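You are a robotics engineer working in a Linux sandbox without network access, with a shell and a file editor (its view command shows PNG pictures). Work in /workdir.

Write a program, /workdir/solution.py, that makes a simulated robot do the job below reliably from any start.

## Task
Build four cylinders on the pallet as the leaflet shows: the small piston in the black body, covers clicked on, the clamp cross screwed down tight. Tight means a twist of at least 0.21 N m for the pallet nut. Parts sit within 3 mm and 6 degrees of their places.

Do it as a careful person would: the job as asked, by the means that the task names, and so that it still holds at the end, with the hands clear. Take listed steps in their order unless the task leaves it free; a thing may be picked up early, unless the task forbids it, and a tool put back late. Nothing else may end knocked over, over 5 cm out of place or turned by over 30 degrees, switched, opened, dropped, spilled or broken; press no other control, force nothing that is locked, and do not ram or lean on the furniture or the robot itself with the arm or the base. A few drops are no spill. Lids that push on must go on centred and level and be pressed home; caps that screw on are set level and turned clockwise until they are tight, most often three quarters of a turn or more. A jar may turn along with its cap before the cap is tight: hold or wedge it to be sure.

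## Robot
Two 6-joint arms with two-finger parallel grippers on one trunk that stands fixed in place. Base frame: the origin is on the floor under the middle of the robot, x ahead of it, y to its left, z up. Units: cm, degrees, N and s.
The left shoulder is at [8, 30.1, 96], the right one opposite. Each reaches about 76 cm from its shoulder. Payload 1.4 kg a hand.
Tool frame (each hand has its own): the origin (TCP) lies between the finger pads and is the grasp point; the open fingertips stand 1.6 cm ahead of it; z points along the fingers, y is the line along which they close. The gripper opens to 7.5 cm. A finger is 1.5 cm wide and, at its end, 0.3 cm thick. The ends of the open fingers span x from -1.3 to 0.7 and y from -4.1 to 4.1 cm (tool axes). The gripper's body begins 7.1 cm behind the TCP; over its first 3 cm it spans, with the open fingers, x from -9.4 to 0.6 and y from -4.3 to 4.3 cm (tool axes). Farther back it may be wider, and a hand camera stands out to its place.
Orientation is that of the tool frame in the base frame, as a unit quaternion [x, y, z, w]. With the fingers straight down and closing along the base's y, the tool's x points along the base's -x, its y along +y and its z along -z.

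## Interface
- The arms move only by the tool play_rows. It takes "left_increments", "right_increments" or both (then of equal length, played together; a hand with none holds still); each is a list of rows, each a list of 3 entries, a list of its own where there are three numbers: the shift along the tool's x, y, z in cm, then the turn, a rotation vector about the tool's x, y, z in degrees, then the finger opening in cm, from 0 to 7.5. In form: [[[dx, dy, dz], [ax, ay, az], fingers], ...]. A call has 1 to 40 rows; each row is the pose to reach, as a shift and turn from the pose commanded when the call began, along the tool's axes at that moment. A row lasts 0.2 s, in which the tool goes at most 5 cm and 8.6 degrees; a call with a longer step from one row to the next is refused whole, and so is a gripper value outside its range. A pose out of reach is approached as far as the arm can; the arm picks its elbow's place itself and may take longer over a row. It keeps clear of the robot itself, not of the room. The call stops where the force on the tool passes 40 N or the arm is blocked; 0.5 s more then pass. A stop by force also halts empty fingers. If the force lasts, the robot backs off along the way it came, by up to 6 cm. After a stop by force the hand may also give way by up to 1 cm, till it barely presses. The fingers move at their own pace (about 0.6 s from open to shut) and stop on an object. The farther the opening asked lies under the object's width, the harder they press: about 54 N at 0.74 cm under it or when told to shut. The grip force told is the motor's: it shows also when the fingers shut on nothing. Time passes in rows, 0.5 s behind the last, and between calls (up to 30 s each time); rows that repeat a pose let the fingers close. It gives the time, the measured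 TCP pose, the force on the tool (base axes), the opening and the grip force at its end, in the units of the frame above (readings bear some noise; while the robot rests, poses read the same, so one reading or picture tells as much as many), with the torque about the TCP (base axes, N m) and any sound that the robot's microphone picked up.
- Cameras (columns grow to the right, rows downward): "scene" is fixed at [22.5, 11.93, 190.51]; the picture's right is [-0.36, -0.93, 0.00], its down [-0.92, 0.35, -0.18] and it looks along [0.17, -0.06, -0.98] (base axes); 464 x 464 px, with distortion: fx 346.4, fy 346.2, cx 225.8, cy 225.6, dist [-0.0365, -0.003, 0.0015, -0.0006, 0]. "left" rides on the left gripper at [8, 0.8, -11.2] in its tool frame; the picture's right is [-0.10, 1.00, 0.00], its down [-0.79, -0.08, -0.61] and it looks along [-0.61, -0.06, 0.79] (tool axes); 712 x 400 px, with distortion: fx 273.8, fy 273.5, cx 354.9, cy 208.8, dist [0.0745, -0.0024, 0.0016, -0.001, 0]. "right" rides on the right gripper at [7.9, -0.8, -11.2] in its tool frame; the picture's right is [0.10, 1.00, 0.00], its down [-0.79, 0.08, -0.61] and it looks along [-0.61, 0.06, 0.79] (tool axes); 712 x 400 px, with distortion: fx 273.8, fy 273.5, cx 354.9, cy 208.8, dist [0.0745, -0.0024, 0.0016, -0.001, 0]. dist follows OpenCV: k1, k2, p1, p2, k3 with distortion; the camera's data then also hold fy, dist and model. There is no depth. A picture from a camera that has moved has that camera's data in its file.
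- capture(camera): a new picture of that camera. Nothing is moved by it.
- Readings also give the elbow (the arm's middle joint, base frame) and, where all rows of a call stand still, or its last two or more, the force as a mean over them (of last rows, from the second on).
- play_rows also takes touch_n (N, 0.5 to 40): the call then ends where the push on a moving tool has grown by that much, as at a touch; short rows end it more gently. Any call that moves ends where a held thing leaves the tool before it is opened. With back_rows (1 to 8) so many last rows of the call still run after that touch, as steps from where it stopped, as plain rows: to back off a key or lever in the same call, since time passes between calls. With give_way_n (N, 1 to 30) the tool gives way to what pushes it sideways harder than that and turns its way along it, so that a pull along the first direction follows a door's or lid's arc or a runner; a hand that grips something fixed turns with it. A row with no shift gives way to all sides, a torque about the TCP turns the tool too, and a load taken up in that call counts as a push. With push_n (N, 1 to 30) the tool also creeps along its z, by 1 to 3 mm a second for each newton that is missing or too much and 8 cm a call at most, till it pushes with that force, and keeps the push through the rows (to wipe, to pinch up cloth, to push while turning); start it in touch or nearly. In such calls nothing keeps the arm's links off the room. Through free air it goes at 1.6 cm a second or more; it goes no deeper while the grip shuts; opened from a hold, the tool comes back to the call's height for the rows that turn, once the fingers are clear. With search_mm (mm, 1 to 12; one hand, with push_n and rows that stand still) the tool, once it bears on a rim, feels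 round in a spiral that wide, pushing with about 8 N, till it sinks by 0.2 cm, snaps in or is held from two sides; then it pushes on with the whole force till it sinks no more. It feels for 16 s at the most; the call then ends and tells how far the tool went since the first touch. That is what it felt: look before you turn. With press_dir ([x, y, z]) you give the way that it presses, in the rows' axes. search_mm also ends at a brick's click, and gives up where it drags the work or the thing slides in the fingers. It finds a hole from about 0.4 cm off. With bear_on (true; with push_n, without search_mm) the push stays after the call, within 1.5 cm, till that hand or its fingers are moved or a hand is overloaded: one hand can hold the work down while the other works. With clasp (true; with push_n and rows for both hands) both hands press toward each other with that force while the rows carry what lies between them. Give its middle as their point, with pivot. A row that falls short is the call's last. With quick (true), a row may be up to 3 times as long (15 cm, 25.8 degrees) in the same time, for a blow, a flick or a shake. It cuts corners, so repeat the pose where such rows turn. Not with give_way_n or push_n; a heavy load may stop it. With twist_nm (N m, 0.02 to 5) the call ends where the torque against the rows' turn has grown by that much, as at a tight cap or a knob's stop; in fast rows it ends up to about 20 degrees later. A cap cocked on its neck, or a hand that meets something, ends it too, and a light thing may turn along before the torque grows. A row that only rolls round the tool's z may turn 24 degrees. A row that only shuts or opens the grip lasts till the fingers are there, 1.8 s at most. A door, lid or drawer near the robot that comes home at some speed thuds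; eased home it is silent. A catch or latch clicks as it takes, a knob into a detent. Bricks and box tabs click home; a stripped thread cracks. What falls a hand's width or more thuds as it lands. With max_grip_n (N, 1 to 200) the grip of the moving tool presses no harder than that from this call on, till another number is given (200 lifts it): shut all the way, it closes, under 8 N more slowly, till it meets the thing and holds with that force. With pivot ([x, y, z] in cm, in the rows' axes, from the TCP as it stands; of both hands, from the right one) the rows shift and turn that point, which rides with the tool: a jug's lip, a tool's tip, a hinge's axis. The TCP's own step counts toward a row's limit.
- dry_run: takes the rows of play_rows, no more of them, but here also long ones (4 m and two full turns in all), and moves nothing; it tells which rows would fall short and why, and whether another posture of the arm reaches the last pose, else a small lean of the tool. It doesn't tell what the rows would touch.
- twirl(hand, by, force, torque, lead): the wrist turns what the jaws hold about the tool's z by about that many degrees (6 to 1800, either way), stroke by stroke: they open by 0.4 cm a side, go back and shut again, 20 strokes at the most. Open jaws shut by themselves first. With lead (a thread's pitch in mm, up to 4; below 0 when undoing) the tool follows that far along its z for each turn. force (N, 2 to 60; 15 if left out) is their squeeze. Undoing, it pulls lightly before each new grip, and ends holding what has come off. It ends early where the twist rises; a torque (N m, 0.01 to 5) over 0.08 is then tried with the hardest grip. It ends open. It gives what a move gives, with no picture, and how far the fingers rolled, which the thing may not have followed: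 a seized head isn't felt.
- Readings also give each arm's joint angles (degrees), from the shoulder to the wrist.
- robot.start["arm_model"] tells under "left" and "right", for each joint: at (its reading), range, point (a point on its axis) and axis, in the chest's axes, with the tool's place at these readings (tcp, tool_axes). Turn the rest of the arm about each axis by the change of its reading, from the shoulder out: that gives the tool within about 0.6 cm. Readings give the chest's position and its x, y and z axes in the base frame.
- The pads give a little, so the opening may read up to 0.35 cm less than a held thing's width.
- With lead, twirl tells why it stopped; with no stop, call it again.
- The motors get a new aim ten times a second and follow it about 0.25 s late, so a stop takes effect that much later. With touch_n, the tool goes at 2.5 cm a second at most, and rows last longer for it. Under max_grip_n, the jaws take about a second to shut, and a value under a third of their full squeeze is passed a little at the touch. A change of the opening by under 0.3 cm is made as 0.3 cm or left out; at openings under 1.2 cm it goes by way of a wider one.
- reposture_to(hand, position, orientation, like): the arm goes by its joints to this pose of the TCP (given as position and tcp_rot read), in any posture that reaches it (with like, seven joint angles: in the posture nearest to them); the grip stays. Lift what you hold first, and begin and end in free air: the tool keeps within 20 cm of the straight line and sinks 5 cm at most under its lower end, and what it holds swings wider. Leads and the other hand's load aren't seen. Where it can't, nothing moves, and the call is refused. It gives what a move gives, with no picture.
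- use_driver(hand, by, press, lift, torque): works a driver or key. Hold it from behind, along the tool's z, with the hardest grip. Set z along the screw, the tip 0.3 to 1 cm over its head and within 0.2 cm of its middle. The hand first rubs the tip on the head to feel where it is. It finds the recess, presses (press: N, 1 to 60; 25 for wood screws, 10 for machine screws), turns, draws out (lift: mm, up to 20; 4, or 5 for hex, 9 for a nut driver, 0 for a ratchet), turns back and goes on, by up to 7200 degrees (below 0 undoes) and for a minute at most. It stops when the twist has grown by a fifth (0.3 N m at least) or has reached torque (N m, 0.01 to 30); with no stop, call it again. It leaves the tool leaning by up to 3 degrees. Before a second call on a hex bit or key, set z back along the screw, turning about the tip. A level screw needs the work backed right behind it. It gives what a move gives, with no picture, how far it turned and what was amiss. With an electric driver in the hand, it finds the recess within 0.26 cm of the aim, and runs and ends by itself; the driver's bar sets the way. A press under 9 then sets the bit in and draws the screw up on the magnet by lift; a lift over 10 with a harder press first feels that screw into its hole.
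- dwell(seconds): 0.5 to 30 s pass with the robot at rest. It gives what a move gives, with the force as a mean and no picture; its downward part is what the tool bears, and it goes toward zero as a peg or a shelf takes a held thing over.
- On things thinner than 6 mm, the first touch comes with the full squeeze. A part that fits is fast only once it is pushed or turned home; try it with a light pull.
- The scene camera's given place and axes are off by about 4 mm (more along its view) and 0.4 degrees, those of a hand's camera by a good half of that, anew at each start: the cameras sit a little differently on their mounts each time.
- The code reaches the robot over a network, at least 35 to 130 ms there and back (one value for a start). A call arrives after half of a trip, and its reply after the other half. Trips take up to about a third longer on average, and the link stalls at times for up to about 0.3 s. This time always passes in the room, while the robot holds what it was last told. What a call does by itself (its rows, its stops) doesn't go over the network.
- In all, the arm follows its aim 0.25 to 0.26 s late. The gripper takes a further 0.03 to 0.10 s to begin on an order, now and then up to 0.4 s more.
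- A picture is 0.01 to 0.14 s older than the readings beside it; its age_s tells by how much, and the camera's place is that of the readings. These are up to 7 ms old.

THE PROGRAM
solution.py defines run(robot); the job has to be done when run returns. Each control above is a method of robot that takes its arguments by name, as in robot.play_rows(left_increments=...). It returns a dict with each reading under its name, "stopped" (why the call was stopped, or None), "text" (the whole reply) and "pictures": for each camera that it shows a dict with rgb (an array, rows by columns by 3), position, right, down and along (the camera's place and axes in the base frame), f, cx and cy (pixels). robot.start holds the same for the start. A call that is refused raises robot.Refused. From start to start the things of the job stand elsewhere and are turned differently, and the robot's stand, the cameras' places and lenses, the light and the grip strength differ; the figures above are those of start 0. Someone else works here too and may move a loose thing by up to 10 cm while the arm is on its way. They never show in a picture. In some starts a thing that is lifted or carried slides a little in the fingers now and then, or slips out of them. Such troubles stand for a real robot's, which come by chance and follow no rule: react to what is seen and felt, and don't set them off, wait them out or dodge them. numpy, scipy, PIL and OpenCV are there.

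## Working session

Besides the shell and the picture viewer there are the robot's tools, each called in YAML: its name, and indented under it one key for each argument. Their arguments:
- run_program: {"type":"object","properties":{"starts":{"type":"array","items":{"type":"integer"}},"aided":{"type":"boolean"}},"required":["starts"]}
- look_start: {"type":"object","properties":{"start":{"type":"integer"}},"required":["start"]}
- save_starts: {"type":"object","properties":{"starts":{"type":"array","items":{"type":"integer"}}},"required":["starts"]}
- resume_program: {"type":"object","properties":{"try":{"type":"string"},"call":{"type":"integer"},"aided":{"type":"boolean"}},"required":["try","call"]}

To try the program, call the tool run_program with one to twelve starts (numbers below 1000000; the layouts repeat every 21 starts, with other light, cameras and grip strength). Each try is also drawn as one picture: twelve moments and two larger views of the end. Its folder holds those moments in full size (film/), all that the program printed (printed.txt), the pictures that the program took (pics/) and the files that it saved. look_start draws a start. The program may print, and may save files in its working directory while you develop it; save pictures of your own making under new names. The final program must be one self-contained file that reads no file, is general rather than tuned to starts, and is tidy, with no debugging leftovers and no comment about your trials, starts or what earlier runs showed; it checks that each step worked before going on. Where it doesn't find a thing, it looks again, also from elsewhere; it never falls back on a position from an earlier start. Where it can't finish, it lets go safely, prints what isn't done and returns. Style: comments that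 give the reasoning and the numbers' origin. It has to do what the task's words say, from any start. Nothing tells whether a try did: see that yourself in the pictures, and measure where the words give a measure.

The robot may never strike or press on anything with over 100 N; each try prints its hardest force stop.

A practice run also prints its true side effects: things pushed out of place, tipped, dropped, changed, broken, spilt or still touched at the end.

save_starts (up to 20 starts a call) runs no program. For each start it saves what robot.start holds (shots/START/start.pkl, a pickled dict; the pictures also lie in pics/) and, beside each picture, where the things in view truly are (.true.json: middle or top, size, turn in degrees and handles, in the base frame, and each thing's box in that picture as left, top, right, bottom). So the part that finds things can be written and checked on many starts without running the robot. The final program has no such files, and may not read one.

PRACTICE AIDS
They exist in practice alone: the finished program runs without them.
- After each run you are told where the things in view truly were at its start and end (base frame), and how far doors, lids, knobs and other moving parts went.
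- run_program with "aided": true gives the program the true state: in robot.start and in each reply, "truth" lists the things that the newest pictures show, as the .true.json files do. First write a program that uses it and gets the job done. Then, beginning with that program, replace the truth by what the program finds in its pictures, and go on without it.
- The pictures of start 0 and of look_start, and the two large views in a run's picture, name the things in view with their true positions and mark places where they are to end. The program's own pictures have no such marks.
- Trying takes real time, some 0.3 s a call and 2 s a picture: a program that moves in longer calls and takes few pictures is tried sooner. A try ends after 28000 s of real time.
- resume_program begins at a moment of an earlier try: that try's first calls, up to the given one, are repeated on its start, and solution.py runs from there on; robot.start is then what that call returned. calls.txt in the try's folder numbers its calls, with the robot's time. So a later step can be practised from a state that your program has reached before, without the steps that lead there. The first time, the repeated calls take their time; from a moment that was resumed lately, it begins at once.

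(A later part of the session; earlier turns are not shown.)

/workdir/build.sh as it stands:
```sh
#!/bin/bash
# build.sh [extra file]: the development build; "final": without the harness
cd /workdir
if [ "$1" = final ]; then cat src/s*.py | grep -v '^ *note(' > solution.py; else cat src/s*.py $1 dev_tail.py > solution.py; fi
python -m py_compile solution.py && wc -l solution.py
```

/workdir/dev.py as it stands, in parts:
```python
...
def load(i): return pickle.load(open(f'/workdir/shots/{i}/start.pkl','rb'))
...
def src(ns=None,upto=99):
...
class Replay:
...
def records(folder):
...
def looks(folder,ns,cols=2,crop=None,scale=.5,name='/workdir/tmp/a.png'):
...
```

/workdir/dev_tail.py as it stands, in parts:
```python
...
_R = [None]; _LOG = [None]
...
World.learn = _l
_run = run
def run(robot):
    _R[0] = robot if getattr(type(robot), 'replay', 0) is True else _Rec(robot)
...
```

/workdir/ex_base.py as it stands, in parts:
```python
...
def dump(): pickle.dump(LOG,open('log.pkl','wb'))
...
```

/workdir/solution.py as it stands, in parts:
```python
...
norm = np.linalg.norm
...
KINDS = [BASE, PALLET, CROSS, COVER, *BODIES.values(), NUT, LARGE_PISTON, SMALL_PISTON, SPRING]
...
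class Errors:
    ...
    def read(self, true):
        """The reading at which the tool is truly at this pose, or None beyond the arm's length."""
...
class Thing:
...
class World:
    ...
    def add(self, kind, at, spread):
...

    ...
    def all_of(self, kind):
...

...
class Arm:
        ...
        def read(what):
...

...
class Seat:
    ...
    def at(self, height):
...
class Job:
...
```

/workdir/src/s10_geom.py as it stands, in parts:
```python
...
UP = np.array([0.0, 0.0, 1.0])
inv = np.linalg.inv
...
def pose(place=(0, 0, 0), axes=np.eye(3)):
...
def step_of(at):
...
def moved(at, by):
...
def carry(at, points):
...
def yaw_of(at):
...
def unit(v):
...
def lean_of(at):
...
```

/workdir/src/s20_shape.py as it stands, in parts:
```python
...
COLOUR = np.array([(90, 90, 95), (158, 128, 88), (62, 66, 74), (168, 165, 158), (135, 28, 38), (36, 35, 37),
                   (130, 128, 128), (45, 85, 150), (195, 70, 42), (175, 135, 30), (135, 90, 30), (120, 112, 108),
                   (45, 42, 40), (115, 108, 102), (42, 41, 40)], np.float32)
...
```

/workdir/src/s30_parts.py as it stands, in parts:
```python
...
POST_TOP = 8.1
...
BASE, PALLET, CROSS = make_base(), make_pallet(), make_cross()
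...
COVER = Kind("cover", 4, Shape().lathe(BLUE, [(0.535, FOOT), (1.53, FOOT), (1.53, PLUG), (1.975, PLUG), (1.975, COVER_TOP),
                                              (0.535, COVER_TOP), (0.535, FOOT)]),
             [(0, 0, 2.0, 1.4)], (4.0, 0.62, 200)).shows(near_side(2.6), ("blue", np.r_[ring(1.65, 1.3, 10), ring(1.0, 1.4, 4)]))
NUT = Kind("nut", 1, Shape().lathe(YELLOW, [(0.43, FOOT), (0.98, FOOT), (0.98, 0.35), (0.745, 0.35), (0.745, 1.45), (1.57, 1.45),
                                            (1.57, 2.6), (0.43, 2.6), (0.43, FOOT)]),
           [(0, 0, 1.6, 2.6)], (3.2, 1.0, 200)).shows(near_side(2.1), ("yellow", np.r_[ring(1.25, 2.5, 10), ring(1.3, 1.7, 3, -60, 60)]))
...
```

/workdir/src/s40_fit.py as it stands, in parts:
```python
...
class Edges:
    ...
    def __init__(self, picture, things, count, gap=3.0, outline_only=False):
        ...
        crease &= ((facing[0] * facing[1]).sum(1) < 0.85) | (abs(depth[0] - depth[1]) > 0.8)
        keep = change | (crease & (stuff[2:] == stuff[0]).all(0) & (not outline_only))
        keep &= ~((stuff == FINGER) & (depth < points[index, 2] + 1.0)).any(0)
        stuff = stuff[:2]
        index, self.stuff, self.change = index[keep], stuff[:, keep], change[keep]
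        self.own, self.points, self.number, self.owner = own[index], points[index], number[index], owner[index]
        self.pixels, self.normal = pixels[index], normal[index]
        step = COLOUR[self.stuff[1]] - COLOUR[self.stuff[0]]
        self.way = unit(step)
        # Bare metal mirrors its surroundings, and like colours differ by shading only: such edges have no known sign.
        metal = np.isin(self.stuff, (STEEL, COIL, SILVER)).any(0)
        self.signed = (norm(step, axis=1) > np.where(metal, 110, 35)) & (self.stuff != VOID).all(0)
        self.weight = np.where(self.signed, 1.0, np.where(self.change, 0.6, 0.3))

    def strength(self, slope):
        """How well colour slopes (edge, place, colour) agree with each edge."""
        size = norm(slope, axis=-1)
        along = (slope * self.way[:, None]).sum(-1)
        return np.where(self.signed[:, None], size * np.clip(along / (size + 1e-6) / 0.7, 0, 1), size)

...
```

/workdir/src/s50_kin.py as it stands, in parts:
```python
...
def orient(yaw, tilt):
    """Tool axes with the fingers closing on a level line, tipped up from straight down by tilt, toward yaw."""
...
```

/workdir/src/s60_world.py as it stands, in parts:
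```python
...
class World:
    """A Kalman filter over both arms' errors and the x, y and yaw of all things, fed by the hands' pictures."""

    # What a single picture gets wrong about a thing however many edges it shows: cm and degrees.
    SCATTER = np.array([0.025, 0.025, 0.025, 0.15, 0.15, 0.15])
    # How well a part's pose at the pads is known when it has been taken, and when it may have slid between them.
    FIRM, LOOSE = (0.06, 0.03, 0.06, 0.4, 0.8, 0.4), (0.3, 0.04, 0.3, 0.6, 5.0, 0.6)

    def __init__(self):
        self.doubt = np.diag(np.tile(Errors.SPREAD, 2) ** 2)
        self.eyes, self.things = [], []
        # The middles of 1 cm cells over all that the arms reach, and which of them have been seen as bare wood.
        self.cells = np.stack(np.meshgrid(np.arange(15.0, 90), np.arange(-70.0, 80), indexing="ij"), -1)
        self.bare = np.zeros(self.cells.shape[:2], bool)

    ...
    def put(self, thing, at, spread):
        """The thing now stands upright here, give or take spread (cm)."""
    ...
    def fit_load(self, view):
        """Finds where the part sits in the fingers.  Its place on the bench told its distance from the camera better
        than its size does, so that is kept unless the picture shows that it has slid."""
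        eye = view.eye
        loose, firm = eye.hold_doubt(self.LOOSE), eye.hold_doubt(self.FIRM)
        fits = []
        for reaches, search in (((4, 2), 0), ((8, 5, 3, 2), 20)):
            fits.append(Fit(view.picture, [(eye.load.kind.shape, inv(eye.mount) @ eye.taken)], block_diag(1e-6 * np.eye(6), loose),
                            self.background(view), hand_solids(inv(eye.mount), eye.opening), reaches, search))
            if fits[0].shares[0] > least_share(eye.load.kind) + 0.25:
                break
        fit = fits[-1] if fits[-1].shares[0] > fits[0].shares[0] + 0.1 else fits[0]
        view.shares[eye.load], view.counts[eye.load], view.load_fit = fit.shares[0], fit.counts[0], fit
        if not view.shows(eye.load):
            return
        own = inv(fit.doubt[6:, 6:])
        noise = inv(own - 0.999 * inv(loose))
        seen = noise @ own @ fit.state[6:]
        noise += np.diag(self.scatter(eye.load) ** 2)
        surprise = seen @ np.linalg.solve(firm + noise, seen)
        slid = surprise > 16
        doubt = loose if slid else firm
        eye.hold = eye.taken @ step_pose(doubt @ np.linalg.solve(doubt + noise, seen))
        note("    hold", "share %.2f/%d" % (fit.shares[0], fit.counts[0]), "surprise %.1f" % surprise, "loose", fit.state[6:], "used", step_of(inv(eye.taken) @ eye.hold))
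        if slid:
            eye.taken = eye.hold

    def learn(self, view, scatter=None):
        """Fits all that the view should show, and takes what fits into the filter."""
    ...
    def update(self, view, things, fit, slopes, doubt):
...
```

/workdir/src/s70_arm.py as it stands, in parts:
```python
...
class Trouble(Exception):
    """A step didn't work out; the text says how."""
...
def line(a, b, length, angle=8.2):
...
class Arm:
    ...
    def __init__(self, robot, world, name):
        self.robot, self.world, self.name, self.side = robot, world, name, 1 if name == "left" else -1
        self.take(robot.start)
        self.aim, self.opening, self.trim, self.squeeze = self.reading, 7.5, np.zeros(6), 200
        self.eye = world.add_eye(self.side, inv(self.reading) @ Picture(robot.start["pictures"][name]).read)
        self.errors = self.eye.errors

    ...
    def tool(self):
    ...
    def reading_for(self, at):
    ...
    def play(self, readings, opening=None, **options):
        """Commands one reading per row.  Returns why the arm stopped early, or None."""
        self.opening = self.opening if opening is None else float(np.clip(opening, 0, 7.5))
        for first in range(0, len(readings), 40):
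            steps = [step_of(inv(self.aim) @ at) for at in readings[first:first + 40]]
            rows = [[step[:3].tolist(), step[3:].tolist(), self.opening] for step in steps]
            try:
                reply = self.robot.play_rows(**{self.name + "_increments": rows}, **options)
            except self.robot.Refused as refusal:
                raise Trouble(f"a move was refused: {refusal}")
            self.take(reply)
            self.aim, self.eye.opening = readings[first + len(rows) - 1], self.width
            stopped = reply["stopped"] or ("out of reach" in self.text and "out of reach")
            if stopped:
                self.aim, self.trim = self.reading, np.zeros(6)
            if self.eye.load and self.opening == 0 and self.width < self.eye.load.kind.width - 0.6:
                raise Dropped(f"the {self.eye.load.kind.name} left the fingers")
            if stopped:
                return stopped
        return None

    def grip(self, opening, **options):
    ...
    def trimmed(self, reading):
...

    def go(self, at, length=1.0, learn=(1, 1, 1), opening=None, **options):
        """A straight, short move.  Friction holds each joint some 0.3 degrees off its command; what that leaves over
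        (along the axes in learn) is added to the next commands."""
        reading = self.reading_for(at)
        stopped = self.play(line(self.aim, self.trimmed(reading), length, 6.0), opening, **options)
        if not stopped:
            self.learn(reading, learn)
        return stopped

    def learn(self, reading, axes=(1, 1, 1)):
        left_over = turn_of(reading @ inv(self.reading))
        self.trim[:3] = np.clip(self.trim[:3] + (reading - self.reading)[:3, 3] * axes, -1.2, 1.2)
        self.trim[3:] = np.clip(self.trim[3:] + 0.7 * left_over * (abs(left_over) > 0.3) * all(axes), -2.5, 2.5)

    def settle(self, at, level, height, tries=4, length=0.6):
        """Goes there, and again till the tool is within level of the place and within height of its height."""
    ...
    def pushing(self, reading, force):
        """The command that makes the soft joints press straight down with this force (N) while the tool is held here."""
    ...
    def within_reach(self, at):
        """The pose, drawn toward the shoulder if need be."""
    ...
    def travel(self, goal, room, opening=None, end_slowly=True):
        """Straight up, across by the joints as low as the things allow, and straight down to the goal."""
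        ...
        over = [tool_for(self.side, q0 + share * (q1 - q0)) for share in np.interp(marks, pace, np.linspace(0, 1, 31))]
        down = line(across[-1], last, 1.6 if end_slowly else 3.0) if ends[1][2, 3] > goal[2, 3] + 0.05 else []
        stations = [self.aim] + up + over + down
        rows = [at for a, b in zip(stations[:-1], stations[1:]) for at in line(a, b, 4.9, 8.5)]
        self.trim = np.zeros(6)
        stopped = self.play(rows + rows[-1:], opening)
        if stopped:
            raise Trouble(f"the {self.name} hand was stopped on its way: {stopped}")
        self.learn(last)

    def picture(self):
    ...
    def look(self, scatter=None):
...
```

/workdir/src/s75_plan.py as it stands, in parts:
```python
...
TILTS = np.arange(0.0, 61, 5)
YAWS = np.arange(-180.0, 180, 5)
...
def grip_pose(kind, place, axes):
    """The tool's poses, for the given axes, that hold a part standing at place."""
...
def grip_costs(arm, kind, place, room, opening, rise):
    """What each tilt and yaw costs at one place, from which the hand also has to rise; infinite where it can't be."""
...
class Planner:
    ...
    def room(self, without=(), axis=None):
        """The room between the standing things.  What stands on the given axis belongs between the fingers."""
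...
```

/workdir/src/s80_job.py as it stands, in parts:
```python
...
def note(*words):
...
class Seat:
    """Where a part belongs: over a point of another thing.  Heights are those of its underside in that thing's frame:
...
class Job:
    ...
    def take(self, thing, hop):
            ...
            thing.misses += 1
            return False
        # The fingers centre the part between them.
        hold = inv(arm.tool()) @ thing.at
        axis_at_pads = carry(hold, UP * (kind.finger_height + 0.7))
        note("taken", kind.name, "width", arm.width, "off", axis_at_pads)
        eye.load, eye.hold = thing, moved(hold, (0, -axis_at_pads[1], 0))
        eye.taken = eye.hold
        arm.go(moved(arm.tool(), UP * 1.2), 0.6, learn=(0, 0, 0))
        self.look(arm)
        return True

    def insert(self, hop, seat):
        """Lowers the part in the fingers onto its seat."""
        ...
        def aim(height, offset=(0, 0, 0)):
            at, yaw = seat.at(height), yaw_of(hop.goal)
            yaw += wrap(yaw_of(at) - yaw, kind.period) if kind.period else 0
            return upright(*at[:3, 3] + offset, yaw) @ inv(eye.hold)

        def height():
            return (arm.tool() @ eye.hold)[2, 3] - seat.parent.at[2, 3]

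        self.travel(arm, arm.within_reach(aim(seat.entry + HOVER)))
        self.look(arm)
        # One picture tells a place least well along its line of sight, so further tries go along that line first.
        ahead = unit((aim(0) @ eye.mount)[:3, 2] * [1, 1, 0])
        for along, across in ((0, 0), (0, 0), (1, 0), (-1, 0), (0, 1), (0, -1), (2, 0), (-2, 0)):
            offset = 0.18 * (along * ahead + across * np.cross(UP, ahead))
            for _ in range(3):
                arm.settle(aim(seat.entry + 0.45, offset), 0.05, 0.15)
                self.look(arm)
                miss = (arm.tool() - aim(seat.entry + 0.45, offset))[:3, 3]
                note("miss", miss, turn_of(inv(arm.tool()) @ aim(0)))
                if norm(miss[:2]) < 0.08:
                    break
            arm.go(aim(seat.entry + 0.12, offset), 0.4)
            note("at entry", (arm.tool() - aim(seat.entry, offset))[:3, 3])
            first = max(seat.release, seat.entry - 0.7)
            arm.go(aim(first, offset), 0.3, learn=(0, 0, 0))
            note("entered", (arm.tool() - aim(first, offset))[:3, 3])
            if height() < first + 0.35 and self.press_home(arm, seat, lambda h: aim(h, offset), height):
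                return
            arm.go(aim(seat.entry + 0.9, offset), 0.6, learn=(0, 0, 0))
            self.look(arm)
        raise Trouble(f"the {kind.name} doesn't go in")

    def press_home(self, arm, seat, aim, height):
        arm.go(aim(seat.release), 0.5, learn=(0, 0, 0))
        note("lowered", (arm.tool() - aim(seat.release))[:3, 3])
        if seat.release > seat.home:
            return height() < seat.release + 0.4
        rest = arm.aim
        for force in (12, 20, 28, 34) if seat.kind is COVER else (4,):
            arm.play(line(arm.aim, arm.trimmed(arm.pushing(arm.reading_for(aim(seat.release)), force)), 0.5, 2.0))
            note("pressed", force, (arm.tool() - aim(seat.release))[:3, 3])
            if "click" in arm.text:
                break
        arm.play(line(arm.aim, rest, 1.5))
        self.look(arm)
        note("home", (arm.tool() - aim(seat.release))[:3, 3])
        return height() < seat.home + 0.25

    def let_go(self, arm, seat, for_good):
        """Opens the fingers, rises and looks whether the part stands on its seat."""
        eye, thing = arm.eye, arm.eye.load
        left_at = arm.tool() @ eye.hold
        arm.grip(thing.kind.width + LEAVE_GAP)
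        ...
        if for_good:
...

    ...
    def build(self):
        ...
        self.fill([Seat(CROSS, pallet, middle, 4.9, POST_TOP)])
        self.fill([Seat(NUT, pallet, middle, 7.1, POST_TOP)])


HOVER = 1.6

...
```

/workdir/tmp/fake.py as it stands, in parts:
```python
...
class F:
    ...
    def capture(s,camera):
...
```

```bash
cd /workdir; grep "heard" runs/010_start17/log.txt | sed -E 's/ +/ /g' | cut -c1-30,50-150 | head; cat > tmp/servo2.py <<'E'
import sys; sys.path.insert(0,'/workdir')
from dev import *
globals().update(src(upto=50))
np.set_printoptions(suppress=True,precision=2,linewidth=200)
M=pickle.load(open('/workdir/tmp/M.pkl','rb'))
S=[m for m in M if m['n']=='left' and 74<m['k']<425]
print('joint reading vs ik',np.std([m['qr'][[0,1,3,4,5,6]]-m['q'] for m in S],0))
prev=None
for m in S:
    if 83<=m['k']<=96 or 180<=m['k']<=200: 
        q=m['qr'][[0,1,3,4,5,6]]; print(m['k'],m['rows'],'dc',(m['c']-m['c0'])[:5],'dq',(q-prev)[:5],'lag',(m['c']-q)[:5],m['F'])
    prev=m['qr'][[0,1,3,4,5,6]]
R=records('/workdir/runs/010_start17'); d=[]
mount=None
for k in range(75,420):
    if R[k][0]=='capture' and R[k-1][0]=='play_rows' and 'left' in R[k][2]['pictures']:
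        r=R[k-1][2]; T=pose(r['left_position'],Rot.from_quat(r['left_tcp_rot']).as_matrix()); d.append(carry(inv(T),R[k][2]['pictures']['left']['position']))
print(np.std(d,0))
E
python tmp/servo2.py
```

```text
[427 446] l 7 rows [50.12 10.4 1.88 -6.3 ] F [ 0.2 1.3 20.8] T [0.02 0.02 0.02] w 3.87 ['heard: snap']
[460 486] l 8 rows [49.84 3.79.76 -5.99] F [ 1. 0.2 17.4] T [0.04 0.05 0. ] w 3.85 ['heard: snap', 'stops so far: 1']
[489 527] r 10 rows [42.83 10.4 -6.01 -8.93] F [-0.6 -0.6 19.6] T [-0.09 0.1 0.01] w 3.85 ['heard: snap', 'stops so far: 2']
[517 563] r 9 rows [42.76 3.62-4.66 -5.86] F [ 0.8 0.4 17.7] T [-0.08 0.09 0.03] w 3.85 ['heard: snap', 'stops so far: 3']
joint reading vs ik [0.04 0.06 0.1  0.09 0.05 0.05]
83 14 dc [ 21.27  33.14 -66.87  36.5    6.78] dq [ 21.2  32.3 -67.   36.9   6.7] lag [ 0.09  0.49 -0.25 -0.26  0.06] [0.1, -0.6, -0.7]
85 3 dc [ 0.44  0.28  3.03 -4.35  0.99] dq [ 0.4  0.8  2.3 -3.8  0.9] lag [ 0.13 -0.03  0.48 -0.81  0.15] [0.1, 0.0, -0.2]
86 1 dc [-0.02 -0.43  0.71 -0.56  0.12] dq [ 0.  -0.3  1.4 -1.2  0.1] lag [ 0.1  -0.16 -0.21 -0.17  0.17] [0.9, -0.7, -0.6]
87 1 dc [ 0.03 -0.   -1.11  1.12  0.01] dq [ 0.   0.  -0.7  0.7  0. ] lag [ 0.14 -0.16 -0.63  0.25  0.18] [0.5, 0.8, 0.0]
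88 1 dc [ 0.04 -0.15 -0.11  0.06  0.1 ] dq [ 0.   0.  -0.6  0.3  0.1] lag [ 0.17 -0.32 -0.14  0.02  0.17] [4.8, -3.2, -0.5]
90 1 dc [ 0.18 -0.39  1.   -0.76  0.24] dq [ 0.2 -0.1  0.8 -0.6  0.2] lag [ 0.15 -0.61  0.06 -0.15  0.22] [0.7, 0.1, -0.8]
91 1 dc [-0.04  0.02 -0.45  0.42 -0.01] dq [-0.1  0.1 -0.3  0.4  0. ] lag [ 0.21 -0.69 -0.09 -0.13  0.21] [-0.9, 0.6, -0.9]
93 1 dc [ 0.02  0.07  0.56 -0.85  0.1 ] dq [ 0.1 -0.1  0.1 -0.5  0.1] lag [ 0.13 -0.52  0.37 -0.48  0.21] [5.1, -2.6, -0.7]
94 4 dc [-0.01  0.57  1.58 -2.15 -0.01] dq [ 0.   0.   1.3 -1.8  0. ] lag [ 0.12  0.05  0.65 -0.83  0.2 ] [0.0, 0.2, -0.1]
95 3 dc [-0.01 -1.31 -1.36  2.66  0.  ] dq [ 0.  -0.6 -0.6  2.   0. ] lag [ 0.11 -0.66 -0.11 -0.17  0.21] [-1.3, -0.4, -0.7]
180 12 dc [-17.07   9.2  -11.58 -12.15   2.45] dq [-17.1   8.3 -11.8 -11.9   2.6] lag [ 0.07  0.17  0.42 -0.31 -0.07] [0.4, -0.4, -0.2]
182 4 dc [ 0.13  4.19  3.13 -7.28  0.04] dq [ 0.1  4.2  3.2 -7.2  0. ] lag [ 0.1   0.16  0.35 -0.39 -0.03] [-0.2, -0.4, 0.3]
183 1 dc [-0.01  0.58  0.22 -0.81 -0.  ] dq [-0.1  0.6  0.2 -0.9 -0.1] lag [ 0.19  0.14  0.38 -0.3   0.06] [-1.0, 0.4, 1.4]
184 1 dc [ 0.17 -0.05  0.01  0.04  0.08] dq [ 0.2 -0.1  0.3  0.   0.1] lag [ 0.16  0.19  0.09 -0.25  0.04] [0.2, 0.6, 0.6]
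185 1 dc [-0.09  0.15 -0.57  0.42 -0.04] dq [ 0.   0.1 -0.2  0.   0. ] lag [ 0.07  0.23 -0.28  0.17 -0.  ] [-1.4, 1.0, 0.3]
186 1 dc [-0.08  0.09 -0.37  0.28 -0.04] dq [ 0.   0.1 -0.4  0.2  0. ] lag [-0.01  0.22 -0.25  0.25 -0.04] [-2.4, 0.4, 0.9]
188 1 dc [-0.05 -0.19  0.52 -0.31 -0.04] dq [-0.1 -0.1  0.3 -0.1  0. ] lag [ 0.04  0.13 -0.03  0.04 -0.08] [1.6, -0.8, -0.7]
189 1 dc [0. 0. 0. 0. 0.] dq [ 0.   0.   0.2 -0.3 -0.1] lag [ 0.04  0.13 -0.23  0.34  0.02] [0.4, -0.5, 0.0]
190 2 dc [ 0.01 -1.46 -0.01  1.31  0.05] dq [ 0.  -0.8  0.   1.6  0. ] lag [ 0.05 -0.53 -0.25  0.05  0.06] [1.3, -0.8, -1.6]
192 19 dc [ 28.25 -12.76  14.07   4.68  17.83] dq [ 28.3 -13.4  14.1   4.7  17.8] lag [-0.    0.11 -0.28  0.03  0.1 ] [-0.9, 1.0, 0.7]
194 2 dc [ 0.03  1.42  0.52 -1.94  0.11] dq [ 0.   1.4  0.3 -1.8  0. ] lag [ 0.03  0.13 -0.05 -0.1   0.21] [0.3, 0.6, -0.3]
195 1 dc [-0.    0.    0.29 -0.29 -0.  ] dq [ 0.   0.1  0.2 -0.4  0. ] lag [0.03 0.03 0.04 0.   0.21] [-1.1, -0.6, -0.3]
196 1 dc [ 0.06 -0.14  0.17 -0.01  0.02] dq [ 0.  -0.1  0.3  0.   0. ] lag [ 0.09 -0.01 -0.09 -0.01  0.23] [1.1, 0.2, -0.3]
197 1 dc [-0.02  0.01 -0.46  0.44 -0.01] dq [ 0.   0.1 -0.2  0.2  0. ] lag [ 0.07 -0.1  -0.35  0.23  0.22] [-0.3, 0.0, -0.2]
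199 1 dc [-0.15  0.29 -0.99  1.15 -0.4 ] dq [-0.1  0.  -0.5  0.7 -0.1] lag [ 0.02  0.19 -0.84  0.68 -0.07] [-1.1, 1.2, -2.0]
200 1 dc [ 0.1   0.16 -0.   -0.13  0.04] dq [ 0.2  0.2 -0.4  0.2  0.1] lag [-0.08  0.15 -0.44  0.35 -0.14] [-2.6, 2.7, 0.2]
[0.02 0.05 0.02]
```

```bash
cd /workdir; python -c "
from dev import *
looks('runs/010_start17',[84,89,92,96],2,(250,700,420,1020),1.0)"; grep " hold " runs/010_start17/log.txt | sed -E 's/ +/ /g; s/\[ /[/g; s/ \]/]/g; s/([^0-9])0\.([0-9])/\1.\2/g; s/hold share//; s/used.*//' | awk 'NR>14 && NR<85' | cut -c1-80 | paste - - | column -t -s$'\t' | cut -c1-170
```

```text
bash: column: command not found
```

View /workdir/tmp/a.png

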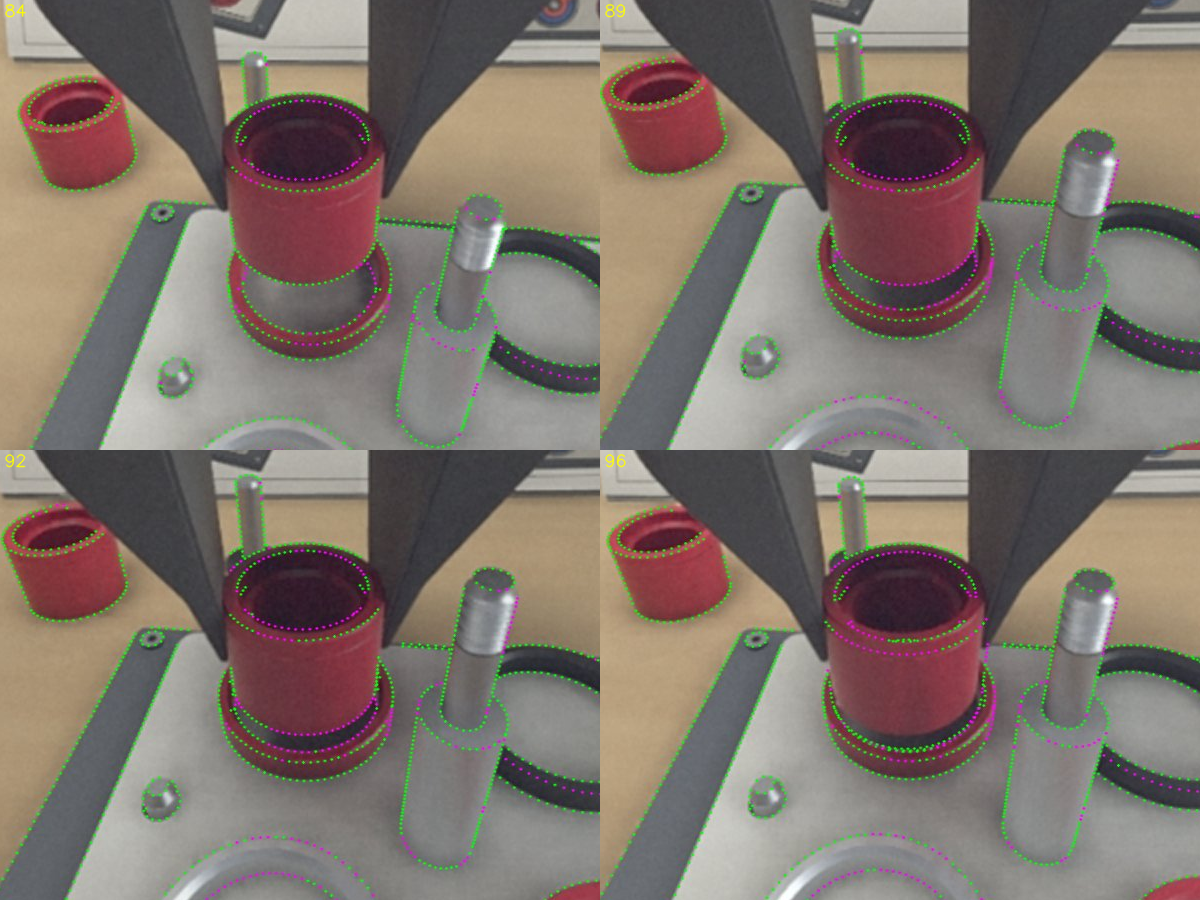

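```bash
cd /workdir; python - <<'E'
s=open('dev_tail.py').read()
s=s.replace("_run = run\n",'''_KN = {k.name: k for k in KINDS}
def _dump(job):
    w = job.world
    _os.makedirs('state', exist_ok=True)
    _pickle.dump(dict(things=[{**vars(t), 'kind': t.kind.name} for t in w.things], doubt=w.doubt, bare=w.bare, parked=[a in job.parked for a in job.arms],
        arms=[dict(aim=a.aim, opening=a.opening, mount=a.eye.mount, given=a.eye.given_mount, gain=a.eye.gain, values=a.errors.values, posture=a.errors.posture) for a in job.arms]),
        open('state/%d.pkl' % _R[0].n, 'wb'))
def _restore(robot, path):
    S = _pickle.load(open(path, 'rb')); start = robot.start
    robot.start = {**robot.dwell(seconds=0.5), 'pictures': {c: robot.capture(camera=c)['pictures'][c] for c in ('left', 'right')}}
    job = Job(robot); w = job.world; w.doubt, w.bare = S['doubt'], S['bare']
    for d in S['things']:
        t = Thing(_KN[d['kind']], d['at'], d['slot']); vars(t).update({**d, 'kind': t.kind}); w.things.append(t)
    for a, d, p in zip(job.arms, S['arms'], S['parked']):
        a.aim, a.opening, a.eye.mount, a.eye.given_mount, a.eye.gain, a.errors.values, a.errors.posture = [d[k] for k in 'aim opening mount given gain values posture'.split()]
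        a.eye.opening = a.width
        if p: job.parked.add(a)
    return job
_bring = Job.bring
def _b(self, seat):
    for t in self.world.all_of(seat.kind):
        if t.placed and norm((t.at - seat.at(0))[:2, 3]) < 1.5 and getattr(self, 'resumed', 0): seat.thing = t; return
    self.resumed = 0; _dump(self); return _bring(self, seat)
Job.bring = _b
if 'RESUME' in globals():
    def run(robot):
        job = _restore(robot, RESUME); job.resumed = 1
        (globals().get('after') or Job.finish)(job)
_run = run
''')
open('dev_tail.py','w').write(s)
E
./build.sh; mkdir -p tmp/rp; cd tmp/rp; cat > ../replay.py <<'E'
import sys,os,runpy; sys.path.insert(0,'/workdir')
from dev import *
G=runpy.run_path('/workdir/solution.py')
try: G['run'](Replay('/workdir/runs/'+sys.argv[1],int(sys.argv[2]) if len(sys.argv)>2 else 10**9))
except Replay.End: print('end')
E
time python ../replay.py 010_start17 600; ls state; grep -n "HOP nut" log.txt ../../runs/010_start17/log.txt | cut -c1-120; sed -n '546,552p' ../../runs/010_start17/calls.txt | cut -c1-100
```

```text
1706 solution.py
end
125.pkl
158.pkl
179.pkl
212.pkl
233.pkl
256.pkl
26.pkl
285.pkl
318.pkl
338.pkl
359.pkl
383.pkl
407.pkl
434.pkl
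467.pkl
496.pkl
524.pkl
560.pkl
74.pkl
log.txt:890:[560 608] HOP nut [ 44.83 -14.24] right cost 0.0 tilt 25 yaws 20.0 40.0 [47.    7.09 82.1 ] True
../../runs/010_start17/log.txt:890:[560 608] HOP nut [ 44.83 -14.24] right cost 0.0 tilt 25 yaws 20.0 40.0 [47.    7.09 
546 594.4 s capture
547 595.5 s play_rows
548 596.2 s play_rows
549 597.0 s play_rows
550 597.8 s play_rows
551 597.9 s capture
552 599.1 s play_rows
real	0m56.569s
user	1m37.367s
sys	0m0.579s
```

```bash
cd /workdir; grep -A3 " taken " runs/010_start17/log.txt | grep "taken\| hold " | sed -E 's/ +/ /g; s/\[ /[/g; s/ \]/]/g; s/([^0-9])0\.([0-9])/\1.\2/g; s/hold share//; s/used.*//; s/^\[[0-9 ]*\]//' | paste - - | cut -c1-150;  grep " hold " runs/010_start17/log.txt | awk '$7>8 {print}' | sed -E 's/ +/ /g; s/\[ /[/g; s/ \]/]/g; s/([^0-9])0\.([0-9])/\1.\2/g; s/hold share//; s/used.*//' | tail -n +13| cut -c1-100 | head -30
```

```text
 taken pallet width 1.52 off [.19 -.04 .87]	  .92/728 surprise 11.8 loose [-.2 .08 -.05 .1 -.02 -.03] 
 taken red body width 3.85 off [.12 .01 .81]	  .96/86 surprise 2.4 loose [-.01 -0. -.07 .64 .66 -.03] 
 taken black body width 3.89 off [.09 -.04 .96]	  .88/92 surprise 3.4 loose [.11 -.08 -.03 -.52 -.78 -.02] 
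 taken silver body width 3.85 off [.09 -0. .76]	  .88/55 surprise 1.8 loose [.05 -.02 -.04 -.35 -1.08 -.01] 
 taken red body width 3.87 off [.12 -.01 .79]	  .88/88 surprise .7 loose [-.01 .01 -.05 -.11 -.26 -0.] 
 taken large piston width .84 off [-.05 -0. .65]	  .92/75 surprise .7 loose [.03 .02 -.04 .19 -.36 0.] 
 taken small piston width .86 off [.25 .01 .76]	  .91/55 surprise .7 loose [-.05 -.03 .02 -.47 .47 .01] 
 taken large piston width .86 off [.06 .06 .82]	  .98/75 surprise .4 loose [.01 0. -.03 .42 -.51 -0.] 
 taken large piston width .86 off [.28 .04 .91]	  .94/62 surprise 1.7 loose [-0. .05 -.05 .37 .15 .05] 
 taken spring width 1.52 off [.12 -.01 .86]	  .83/13 surprise .9 loose [-.08 -.07 -.01 .55 -.68 0.] 
 taken spring width 1.45 off [.12 -.09 .8]	  .48/12 surprise .7 loose [-.11 .04 -.05 .3 .72 -0.] 
 taken spring width 1.5 off [.32 -.02 .9]	  .83/15 surprise 2.9 loose [-.15 -.14 .05 -1.92 2.01 .01] 
 taken spring width 1.45 off [.07 .03 .84]	  .84/12 surprise 1.5 loose [.03 -.15 -0. .59 .15 -.02] 
 taken cover width 3.87 off [.06 .04 .85]	  .99/67 surprise .3 loose [.02 -.01 -.03 .02 -.03 -0.] 
 taken cover width 3.85 off [.12 .05 .89]	  .99/69 surprise 1.4 loose [.1 -.07 .05 -.34 -.52 -.01] 
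 taken cover width 3.85 off [.26 -.06 .88]	  .99/70 surprise 3.5 loose [-0. -.12 -.02 .69 -.02 -.01] 
 taken cover width 3.85 off [.19 -.06 .82]	  .99/67 surprise 2.5 loose [.02 -.15 -.05 -.33 -.01 -.02] 
 taken clamp cross width 2.46 off [.26 .09 .84]	  .87/347 surprise 2.5 loose [.04 -.07 .04 -.21 .18 .27] 
 taken nut width 3.08 off [.11 -.01 .82]	  .99/65 surprise 1.6 loose [.03 -.03 -.04 .68 .3 -.03] 
```

```bash
cd /workdir; cat > tmp/ed.py <<'E'
def sub(f,a,b,n=1):
    f='/workdir/src/'+f if f[0]=='s' else '/workdir/'+f
    s=open(f).read(); assert a in s,(f,a); open(f,'w').write(s.replace(a,b,n))
def span(f,a,b,new):
    f='/workdir/src/'+f if f[0]=='s' else '/workdir/'+f
    s=open(f).read(); i=s.index(a); j=s.index(b,i) if b else len(s); open(f,'w').write(s[:i]+new+s[j:])
E
python - <<'E'
import sys; sys.path.insert(0,'/workdir/tmp')
from ed import *
sub('s40_fit.py','''        self.way = unit(step)
''','''        # Close under a part the white pallet lies in such deep shadow that it is the darker of the two.
        shaded = np.diff(COLOUR[self.stuff] * np.where(self.stuff == WHITE, 0.33, 1)[..., None], axis=0)[0]
        self.ways = unit(np.stack([step, np.where(norm(shaded, axis=1, keepdims=True) > 60, shaded, step)], 1))
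''')
sub('s40_fit.py','''        along = (slope * self.way[:, None]).sum(-1)
''','''        along = (slope @ self.ways.transpose(0, 2, 1)).max(-1)
''')
sub('s60_world.py','FIRM, LOOSE = (0.06, 0.03, 0.06, 0.4, 0.8, 0.4), (0.3, 0.04, 0.3, 0.6, 5.0, 0.6)','FIRM, LOOSE = (0.06, 0.05, 0.06, 0.4, 0.8, 0.4), (0.3, 0.06, 0.3, 0.6, 5.0, 0.6)')
sub('s60_world.py','''        fit = fits[-1] if fits[-1].shares[0] > fits[0].shares[0] + 0.1 else fits[0]
''','''        # However it slides, its axis stays midway between the fingers.
        centred = abs(carry(eye.mount @ fits[-1].poses[0], np.outer((0, 3), UP))[:, 1]).max() < 0.3
        fit = fits[-1] if centred and fits[-1].shares[0] > fits[0].shares[0] + 0.1 else fits[0]
''')
sub('s70_arm.py','''        self.aim, self.opening, self.trim, self.squeeze = self.reading, 7.5, np.zeros(6), 200
''','''        self.aim, self.opening, self.trim, self.halted = self.reading, 7.5, np.zeros(6), False
''')
sub('s70_arm.py','''                self.aim, self.trim = self.reading, np.zeros(6)
''','''                self.aim, self.trim, self.halted = self.reading, np.zeros(6), True
''')
sub('s70_arm.py','''        self.learn(last)
''','''        # A stop leaves the robot's own command known to a centimetre only.  In free air the tool shows where it is.
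        if self.halted:
            self.aim, self.halted = self.reading, False
        self.trim = np.r_[(self.aim - self.reading)[:3, 3], np.zeros(3)]
''')
sub('s70_arm.py','''        self.trim[:3] = np.clip(self.trim[:3] + (reading - self.reading)[:3, 3] * axes, -1.2, 1.2)
        self.trim[3:] = np.clip(self.trim[3:] + 0.7 * left_over * (abs(left_over) > 0.3) * all(axes), -2.5, 2.5)
''','''        self.trim[:3] = np.clip(self.trim[:3] + share * (reading - self.reading)[:3, 3], -1.6, 1.6)
        self.trim[3:] = np.clip(self.trim[3:] + 0.7 * share * left_over * (abs(left_over) > 0.3), -2.5, 2.5)
''')
sub('s70_arm.py','def learn(self, reading, axes=(1, 1, 1)):','def learn(self, reading, share):')
sub('s70_arm.py','learn=(1, 1, 1), opening','learn=1.0, opening')
sub('s70_arm.py','''what that leaves over
        (along the axes in learn) is added''','''what that leaves over
        (or the share of it in learn) is added''')
sub('s80_job.py','learn=(0, 0, 0)','learn=0',99)
span('s80_job.py','        self.travel(arm, arm.within_reach(aim(seat.entry + HOVER)))','    def let_go','''        self.travel(arm, arm.within_reach(aim(seat.entry + HOVER)))
        # One picture tells a place least well along its line of sight, so further tries go along that line first.
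        ahead = unit((aim(0) @ eye.mount)[:3, 2] * [1, 1, 0])
        for along, across in ((0, 0), (0, 0), (1, 0), (-1, 0), (0, 1), (0, -1), (2, 0), (-2, 0)):
            offset = 0.18 * (along * ahead + across * np.cross(UP, ahead))
            self.line_up(arm, lambda above: aim(seat.entry + above, offset))
            if self.lower(arm, seat, lambda h: aim(h, offset), height):
                return
            arm.go(arm.within_reach(aim(seat.entry + HOVER + 0.3, offset)), 0.8, learn=0)
        raise Trouble(f"the {kind.name} doesn't go in")

    def line_up(self, arm, aim):
        """Comes down in steps to just over the seat, each step making up for what the last one missed.  Friction holds
        the joints back by the same amount only while they keep their direction, so a miss at the end means a new run."""
        for last_run in (False, False, True):
            self.look(arm)
            arm.go(aim(1.35), 0.5)
            note("m1", (arm.tool() - aim(1.35))[:3, 3])
            arm.go(aim(0.9), 0.5)
            note("m2", (arm.tool() - aim(0.9))[:3, 3])
            self.look(arm)
            arm.go(aim(0.55), 0.5, 0.7)
            note("m3", (arm.tool() - aim(0.55))[:3, 3])
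            arm.go(aim(0.22), 0.5, 0.6)
            miss = (arm.tool() - aim(0.22))[:3, 3]
            note("m4", miss)
            if norm(miss[:2]) < 0.12 or last_run:
                return
            arm.go(arm.within_reach(aim(HOVER + 0.3)), 0.8, learn=0)

    def lower(self, arm, seat, aim, height):
        """Goes down to where the part is let go.  Returns False if it is held up on the way."""
        def reaches(goal, slack, pace):
            # A command 0.5 cm too low presses with about 5 N, which is enough to slide down a chamfer.
            for beyond in (0.05, 0.5):
                arm.go(aim(goal - beyond), pace, learn=0)
                note("down to", goal, (arm.tool() - aim(goal))[:3, 3])
                if height() < goal + slack:
                    return True
            return False

        first = seat.entry - 0.7
        if first > seat.release + 0.3 and not reaches(first, 0.3, 0.3):
            return False
        if seat.kind is COVER:
            return reaches(seat.release + 0.3, 0.3, 0.5) and self.click_on(arm, aim(seat.release))
        return reaches(seat.release, 0.2, 0.4)

    def click_on(self, arm, at):
        """Presses the cover straight down, harder and harder, till it snaps in."""
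        rest = arm.aim
        for force in (14, 18, 22, 26, 30):
            stopped = arm.play(line(arm.aim, arm.trimmed(arm.pushing(arm.reading_for(at), force)), 0.7, 2.5))
            note("pressed", force, (arm.tool() - at)[:3, 3])
            snapped = "snap" in arm.text or "click" in arm.text
            if snapped or stopped:
                break
        if not stopped:
            arm.play(line(arm.aim, rest, 1.5))
        return snapped

''')
sub('s80_job.py','HOVER = 1.6','HOVER = 1.9')
sub('s80_job.py','Seat(NUT, pallet, middle, 7.1, POST_TOP)','Seat(NUT, pallet, middle, 7.1, POST_TOP, 7.8)')
E
cat > tmp/x2.py <<'E'

RESUME='/workdir/tmp/rp/state/560.pkl'
def after(job):
    job.arms[1].halted=True
    job.build()
    arm=[a for a in job.arms if a.eye.load][0]; eye=arm.eye; nut=eye.load; pallet=job.world.all_of(PALLET)[0]
    def H(): return (arm.tool()@eye.hold)[2,3]-pallet.at[2,3]
    job.look(arm); note('nut h',H())
    tilt=180-lean_of(arm.tool()); y0=yaw_of(arm.tool())%360-180
    place=pallet.at[:3,3]+UP*H(); room=job.planner.room(axis=place)
    for a in job.arms:
        c=grip_costs(a,NUT,place,room,4.2,0.5)
        for t,row in zip(TILTS,c): note(a.name,t,YAWS[np.isfinite(row)][[0,-1]] if np.isfinite(row).any() else None, YAWS[row<6][[0,-1]] if (row<6).any() else None)
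    hi,lo=y0+30,y0-40
    h=H()
    def at(y,dz=0): return grip_pose(NUT,pallet.at[:3,3]+UP*(h+dz),orient(y,tilt))
    def arc(a,b,step,dz=0): return [arm.trimmed(arm.reading_for(at(y,dz))) for y in np.linspace(a,b,int(abs(a-b)/step)+2)[1:]]
    def Y(): return yaw_of(arm.tool())%360-180
    arm.play(arc(y0,hi,7,-0.2)); note('back',H(),Y(),arm.torque)
    total=0
    for k in range(60):
        r=arm.play(arc(hi,lo,5,-0.15),twist_nm=0.12); total+=hi-Y(); note('STROKE',k,r,'total %.0f yaw %.1f'%(total,Y()),'h %.2f'%((arm.tool()-at(Y()))[2,3]+h),arm.torque,arm.force)
        if r:
            print(arm.text[-300:])
            y=Y()
            for j in range(25):
                y-=1.5; arm.play([arm.reading_for(at(y))]); note('FINE cmd %.1f yaw %.1f'%(y,Y()),arm.torque,arm.force)
                if abs(arm.torque[2])>0.8 or 'heard' in arm.text: break
            if j<24: break
        eye.load=None; arm.grip(4.4); nut.placed=True; job.world.put(nut,pose(pallet.at[:3,3]+UP*h),0.03)
        arm.play(arc(Y(),hi,8))
        v=job.look(arm,{nut:np.array([.03,.03,.3,1,1,.1])})
        if nut in v.poses: s=step_of(inv(pallet.at)@v.poses[nut]); h=s[2]; note('nut seen',s)
        arm.settle(at(hi),0.1,0.15,2); arm.grip(0)
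    eye.load=None; arm.play([arm.reading]); arm.grip(4.6); arm.go(moved(arm.tool(),UP*4),learn=0)
    v=job.look(arm,{nut:np.array([.03,.03,.3,1,1,.1])}); note('nut seen',step_of(inv(pallet.at)@v.poses[nut]))
E
./build.sh tmp/x2.py
```

```text
1770 solution.py
```

resume_program:
  try: "010_start17"
  call: 560
  aided: true

```text
start 17: the program ran to its end; ended at 1014 s after 225 calls; force stops 0; side effects: none; picture: runs/011_start17/film.png
truly, at the start (base frame, cm): cylinder pallet middle [50.0, 37.1, 78.0], turned 118.0 degrees; cylinder body middle [35.0, 28.9, 75.6], turned -136.0 degrees; large piston middle [58.8, 13.6, 76.3], turned 51.0 degrees; return spring middle [25.9, -15.4, 74.8], turned 29.0 degrees; cylinder body middle [42.6, 22.7, 75.6], turned 174.0 degrees; small piston middle [32.4, -9.7, 76.3], turned -5.0 degrees; return spring middle [31.9, 6.0, 74.8], turned 67.0 degrees; cylinder body middle [23.6, 28.1, 75.6], turned 166.0 degrees; large piston middle [27.0, -9.5, 76.3], turned 68.0 degrees; return spring middle [43.6, -8.9, 74.8], turned 89.0 degrees; cylinder body middle [56.8, 20.9, 75.6], turned 48.0 degrees; large piston middle [36.0, -14.5, 76.3], turned -57.0 degrees; return spring middle [49.3, -8.5, 74.8], turned -151.0 degrees; clamp cross middle [42.6, -27.7, 75.1], turned 94.0 degrees; cylinder cover middle [32.1, 18.7, 74.7], turned 114.0 degrees; cylinder cover middle [28.0, 41.7, 74.7], turned -160.0 degrees
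truly, at the end (base frame, cm): cylinder pallet middle [46.5, 7.0, 79.0], turned -90.0 degrees; cylinder body middle [49.9, 10.4, 77.4], turned -124.0 degrees; large piston middle [43.0, 3.6, 78.5], turned 44.0 degrees; cylinder body middle [49.8, 3.6, 77.4], turned 149.0 degrees; small piston middle [49.8, 3.6, 78.5], turned 19.0 degrees; cylinder body middle [43.2, 10.4, 77.4], turned -163.0 degrees; large piston middle [49.9, 10.3, 78.5], turned 101.0 degrees; cylinder body middle [43.1, 3.6, 77.4], turned 57.0 degrees; large piston middle [43.2, 10.4, 78.5], turned -27.0 degrees; clamp cross middle [46.5, 7.0, 81.1], turned 89.0 degrees; cylinder cover middle [49.9, 10.4, 79.2], turned 138.0 degrees; cylinder cover middle [49.8, 3.6, 79.2], turned 124.0 degrees; cylinder cover middle [43.2, 10.4, 79.2], turned -93.0 degrees; cylinder cover middle [43.1, 3.6, 79.2], turned 93.0 degrees; pallet nut middle [46.5, 7.0, 83.5], turned 43.0 degrees; leaflet middle [75.5, 8.5, 87.3], turned -85.0 degrees
 112.39]
right joints allow a turn about the tool's z of: [110.0, -120.0]
chest position: [-0.02, 0.01, 96.0]
chest axes: [[1.0, 0.0, 0.0], [0.0, 1.0, 0.0], [0.0, 0.0, 1.0]]
stops so far: 3
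stopped in row 8 (right hand): the torque grew by the amount asked; the commanded pose is now the measured one
  File "solution.py", line 1768, in run
    try: _run(_R[0])
  File "solution.py", line 1763, in run
    (globals().get('after') or Job.finish)(job)
  File "solution.py", line 1685, in after
    arm.play(arc(Y(),hi,8))
  File "solution.py", line 1718, in _p
    try: r = _play(self, readings, opening, **o); return r
  File "solution.py", line 1167, in play
    raise Trouble(f"a move was refused: {refusal}")
<run_path>.Trouble: a move was refused: row 1 steps farther than a row can; nothing moved

real 1071 cpu 27
```

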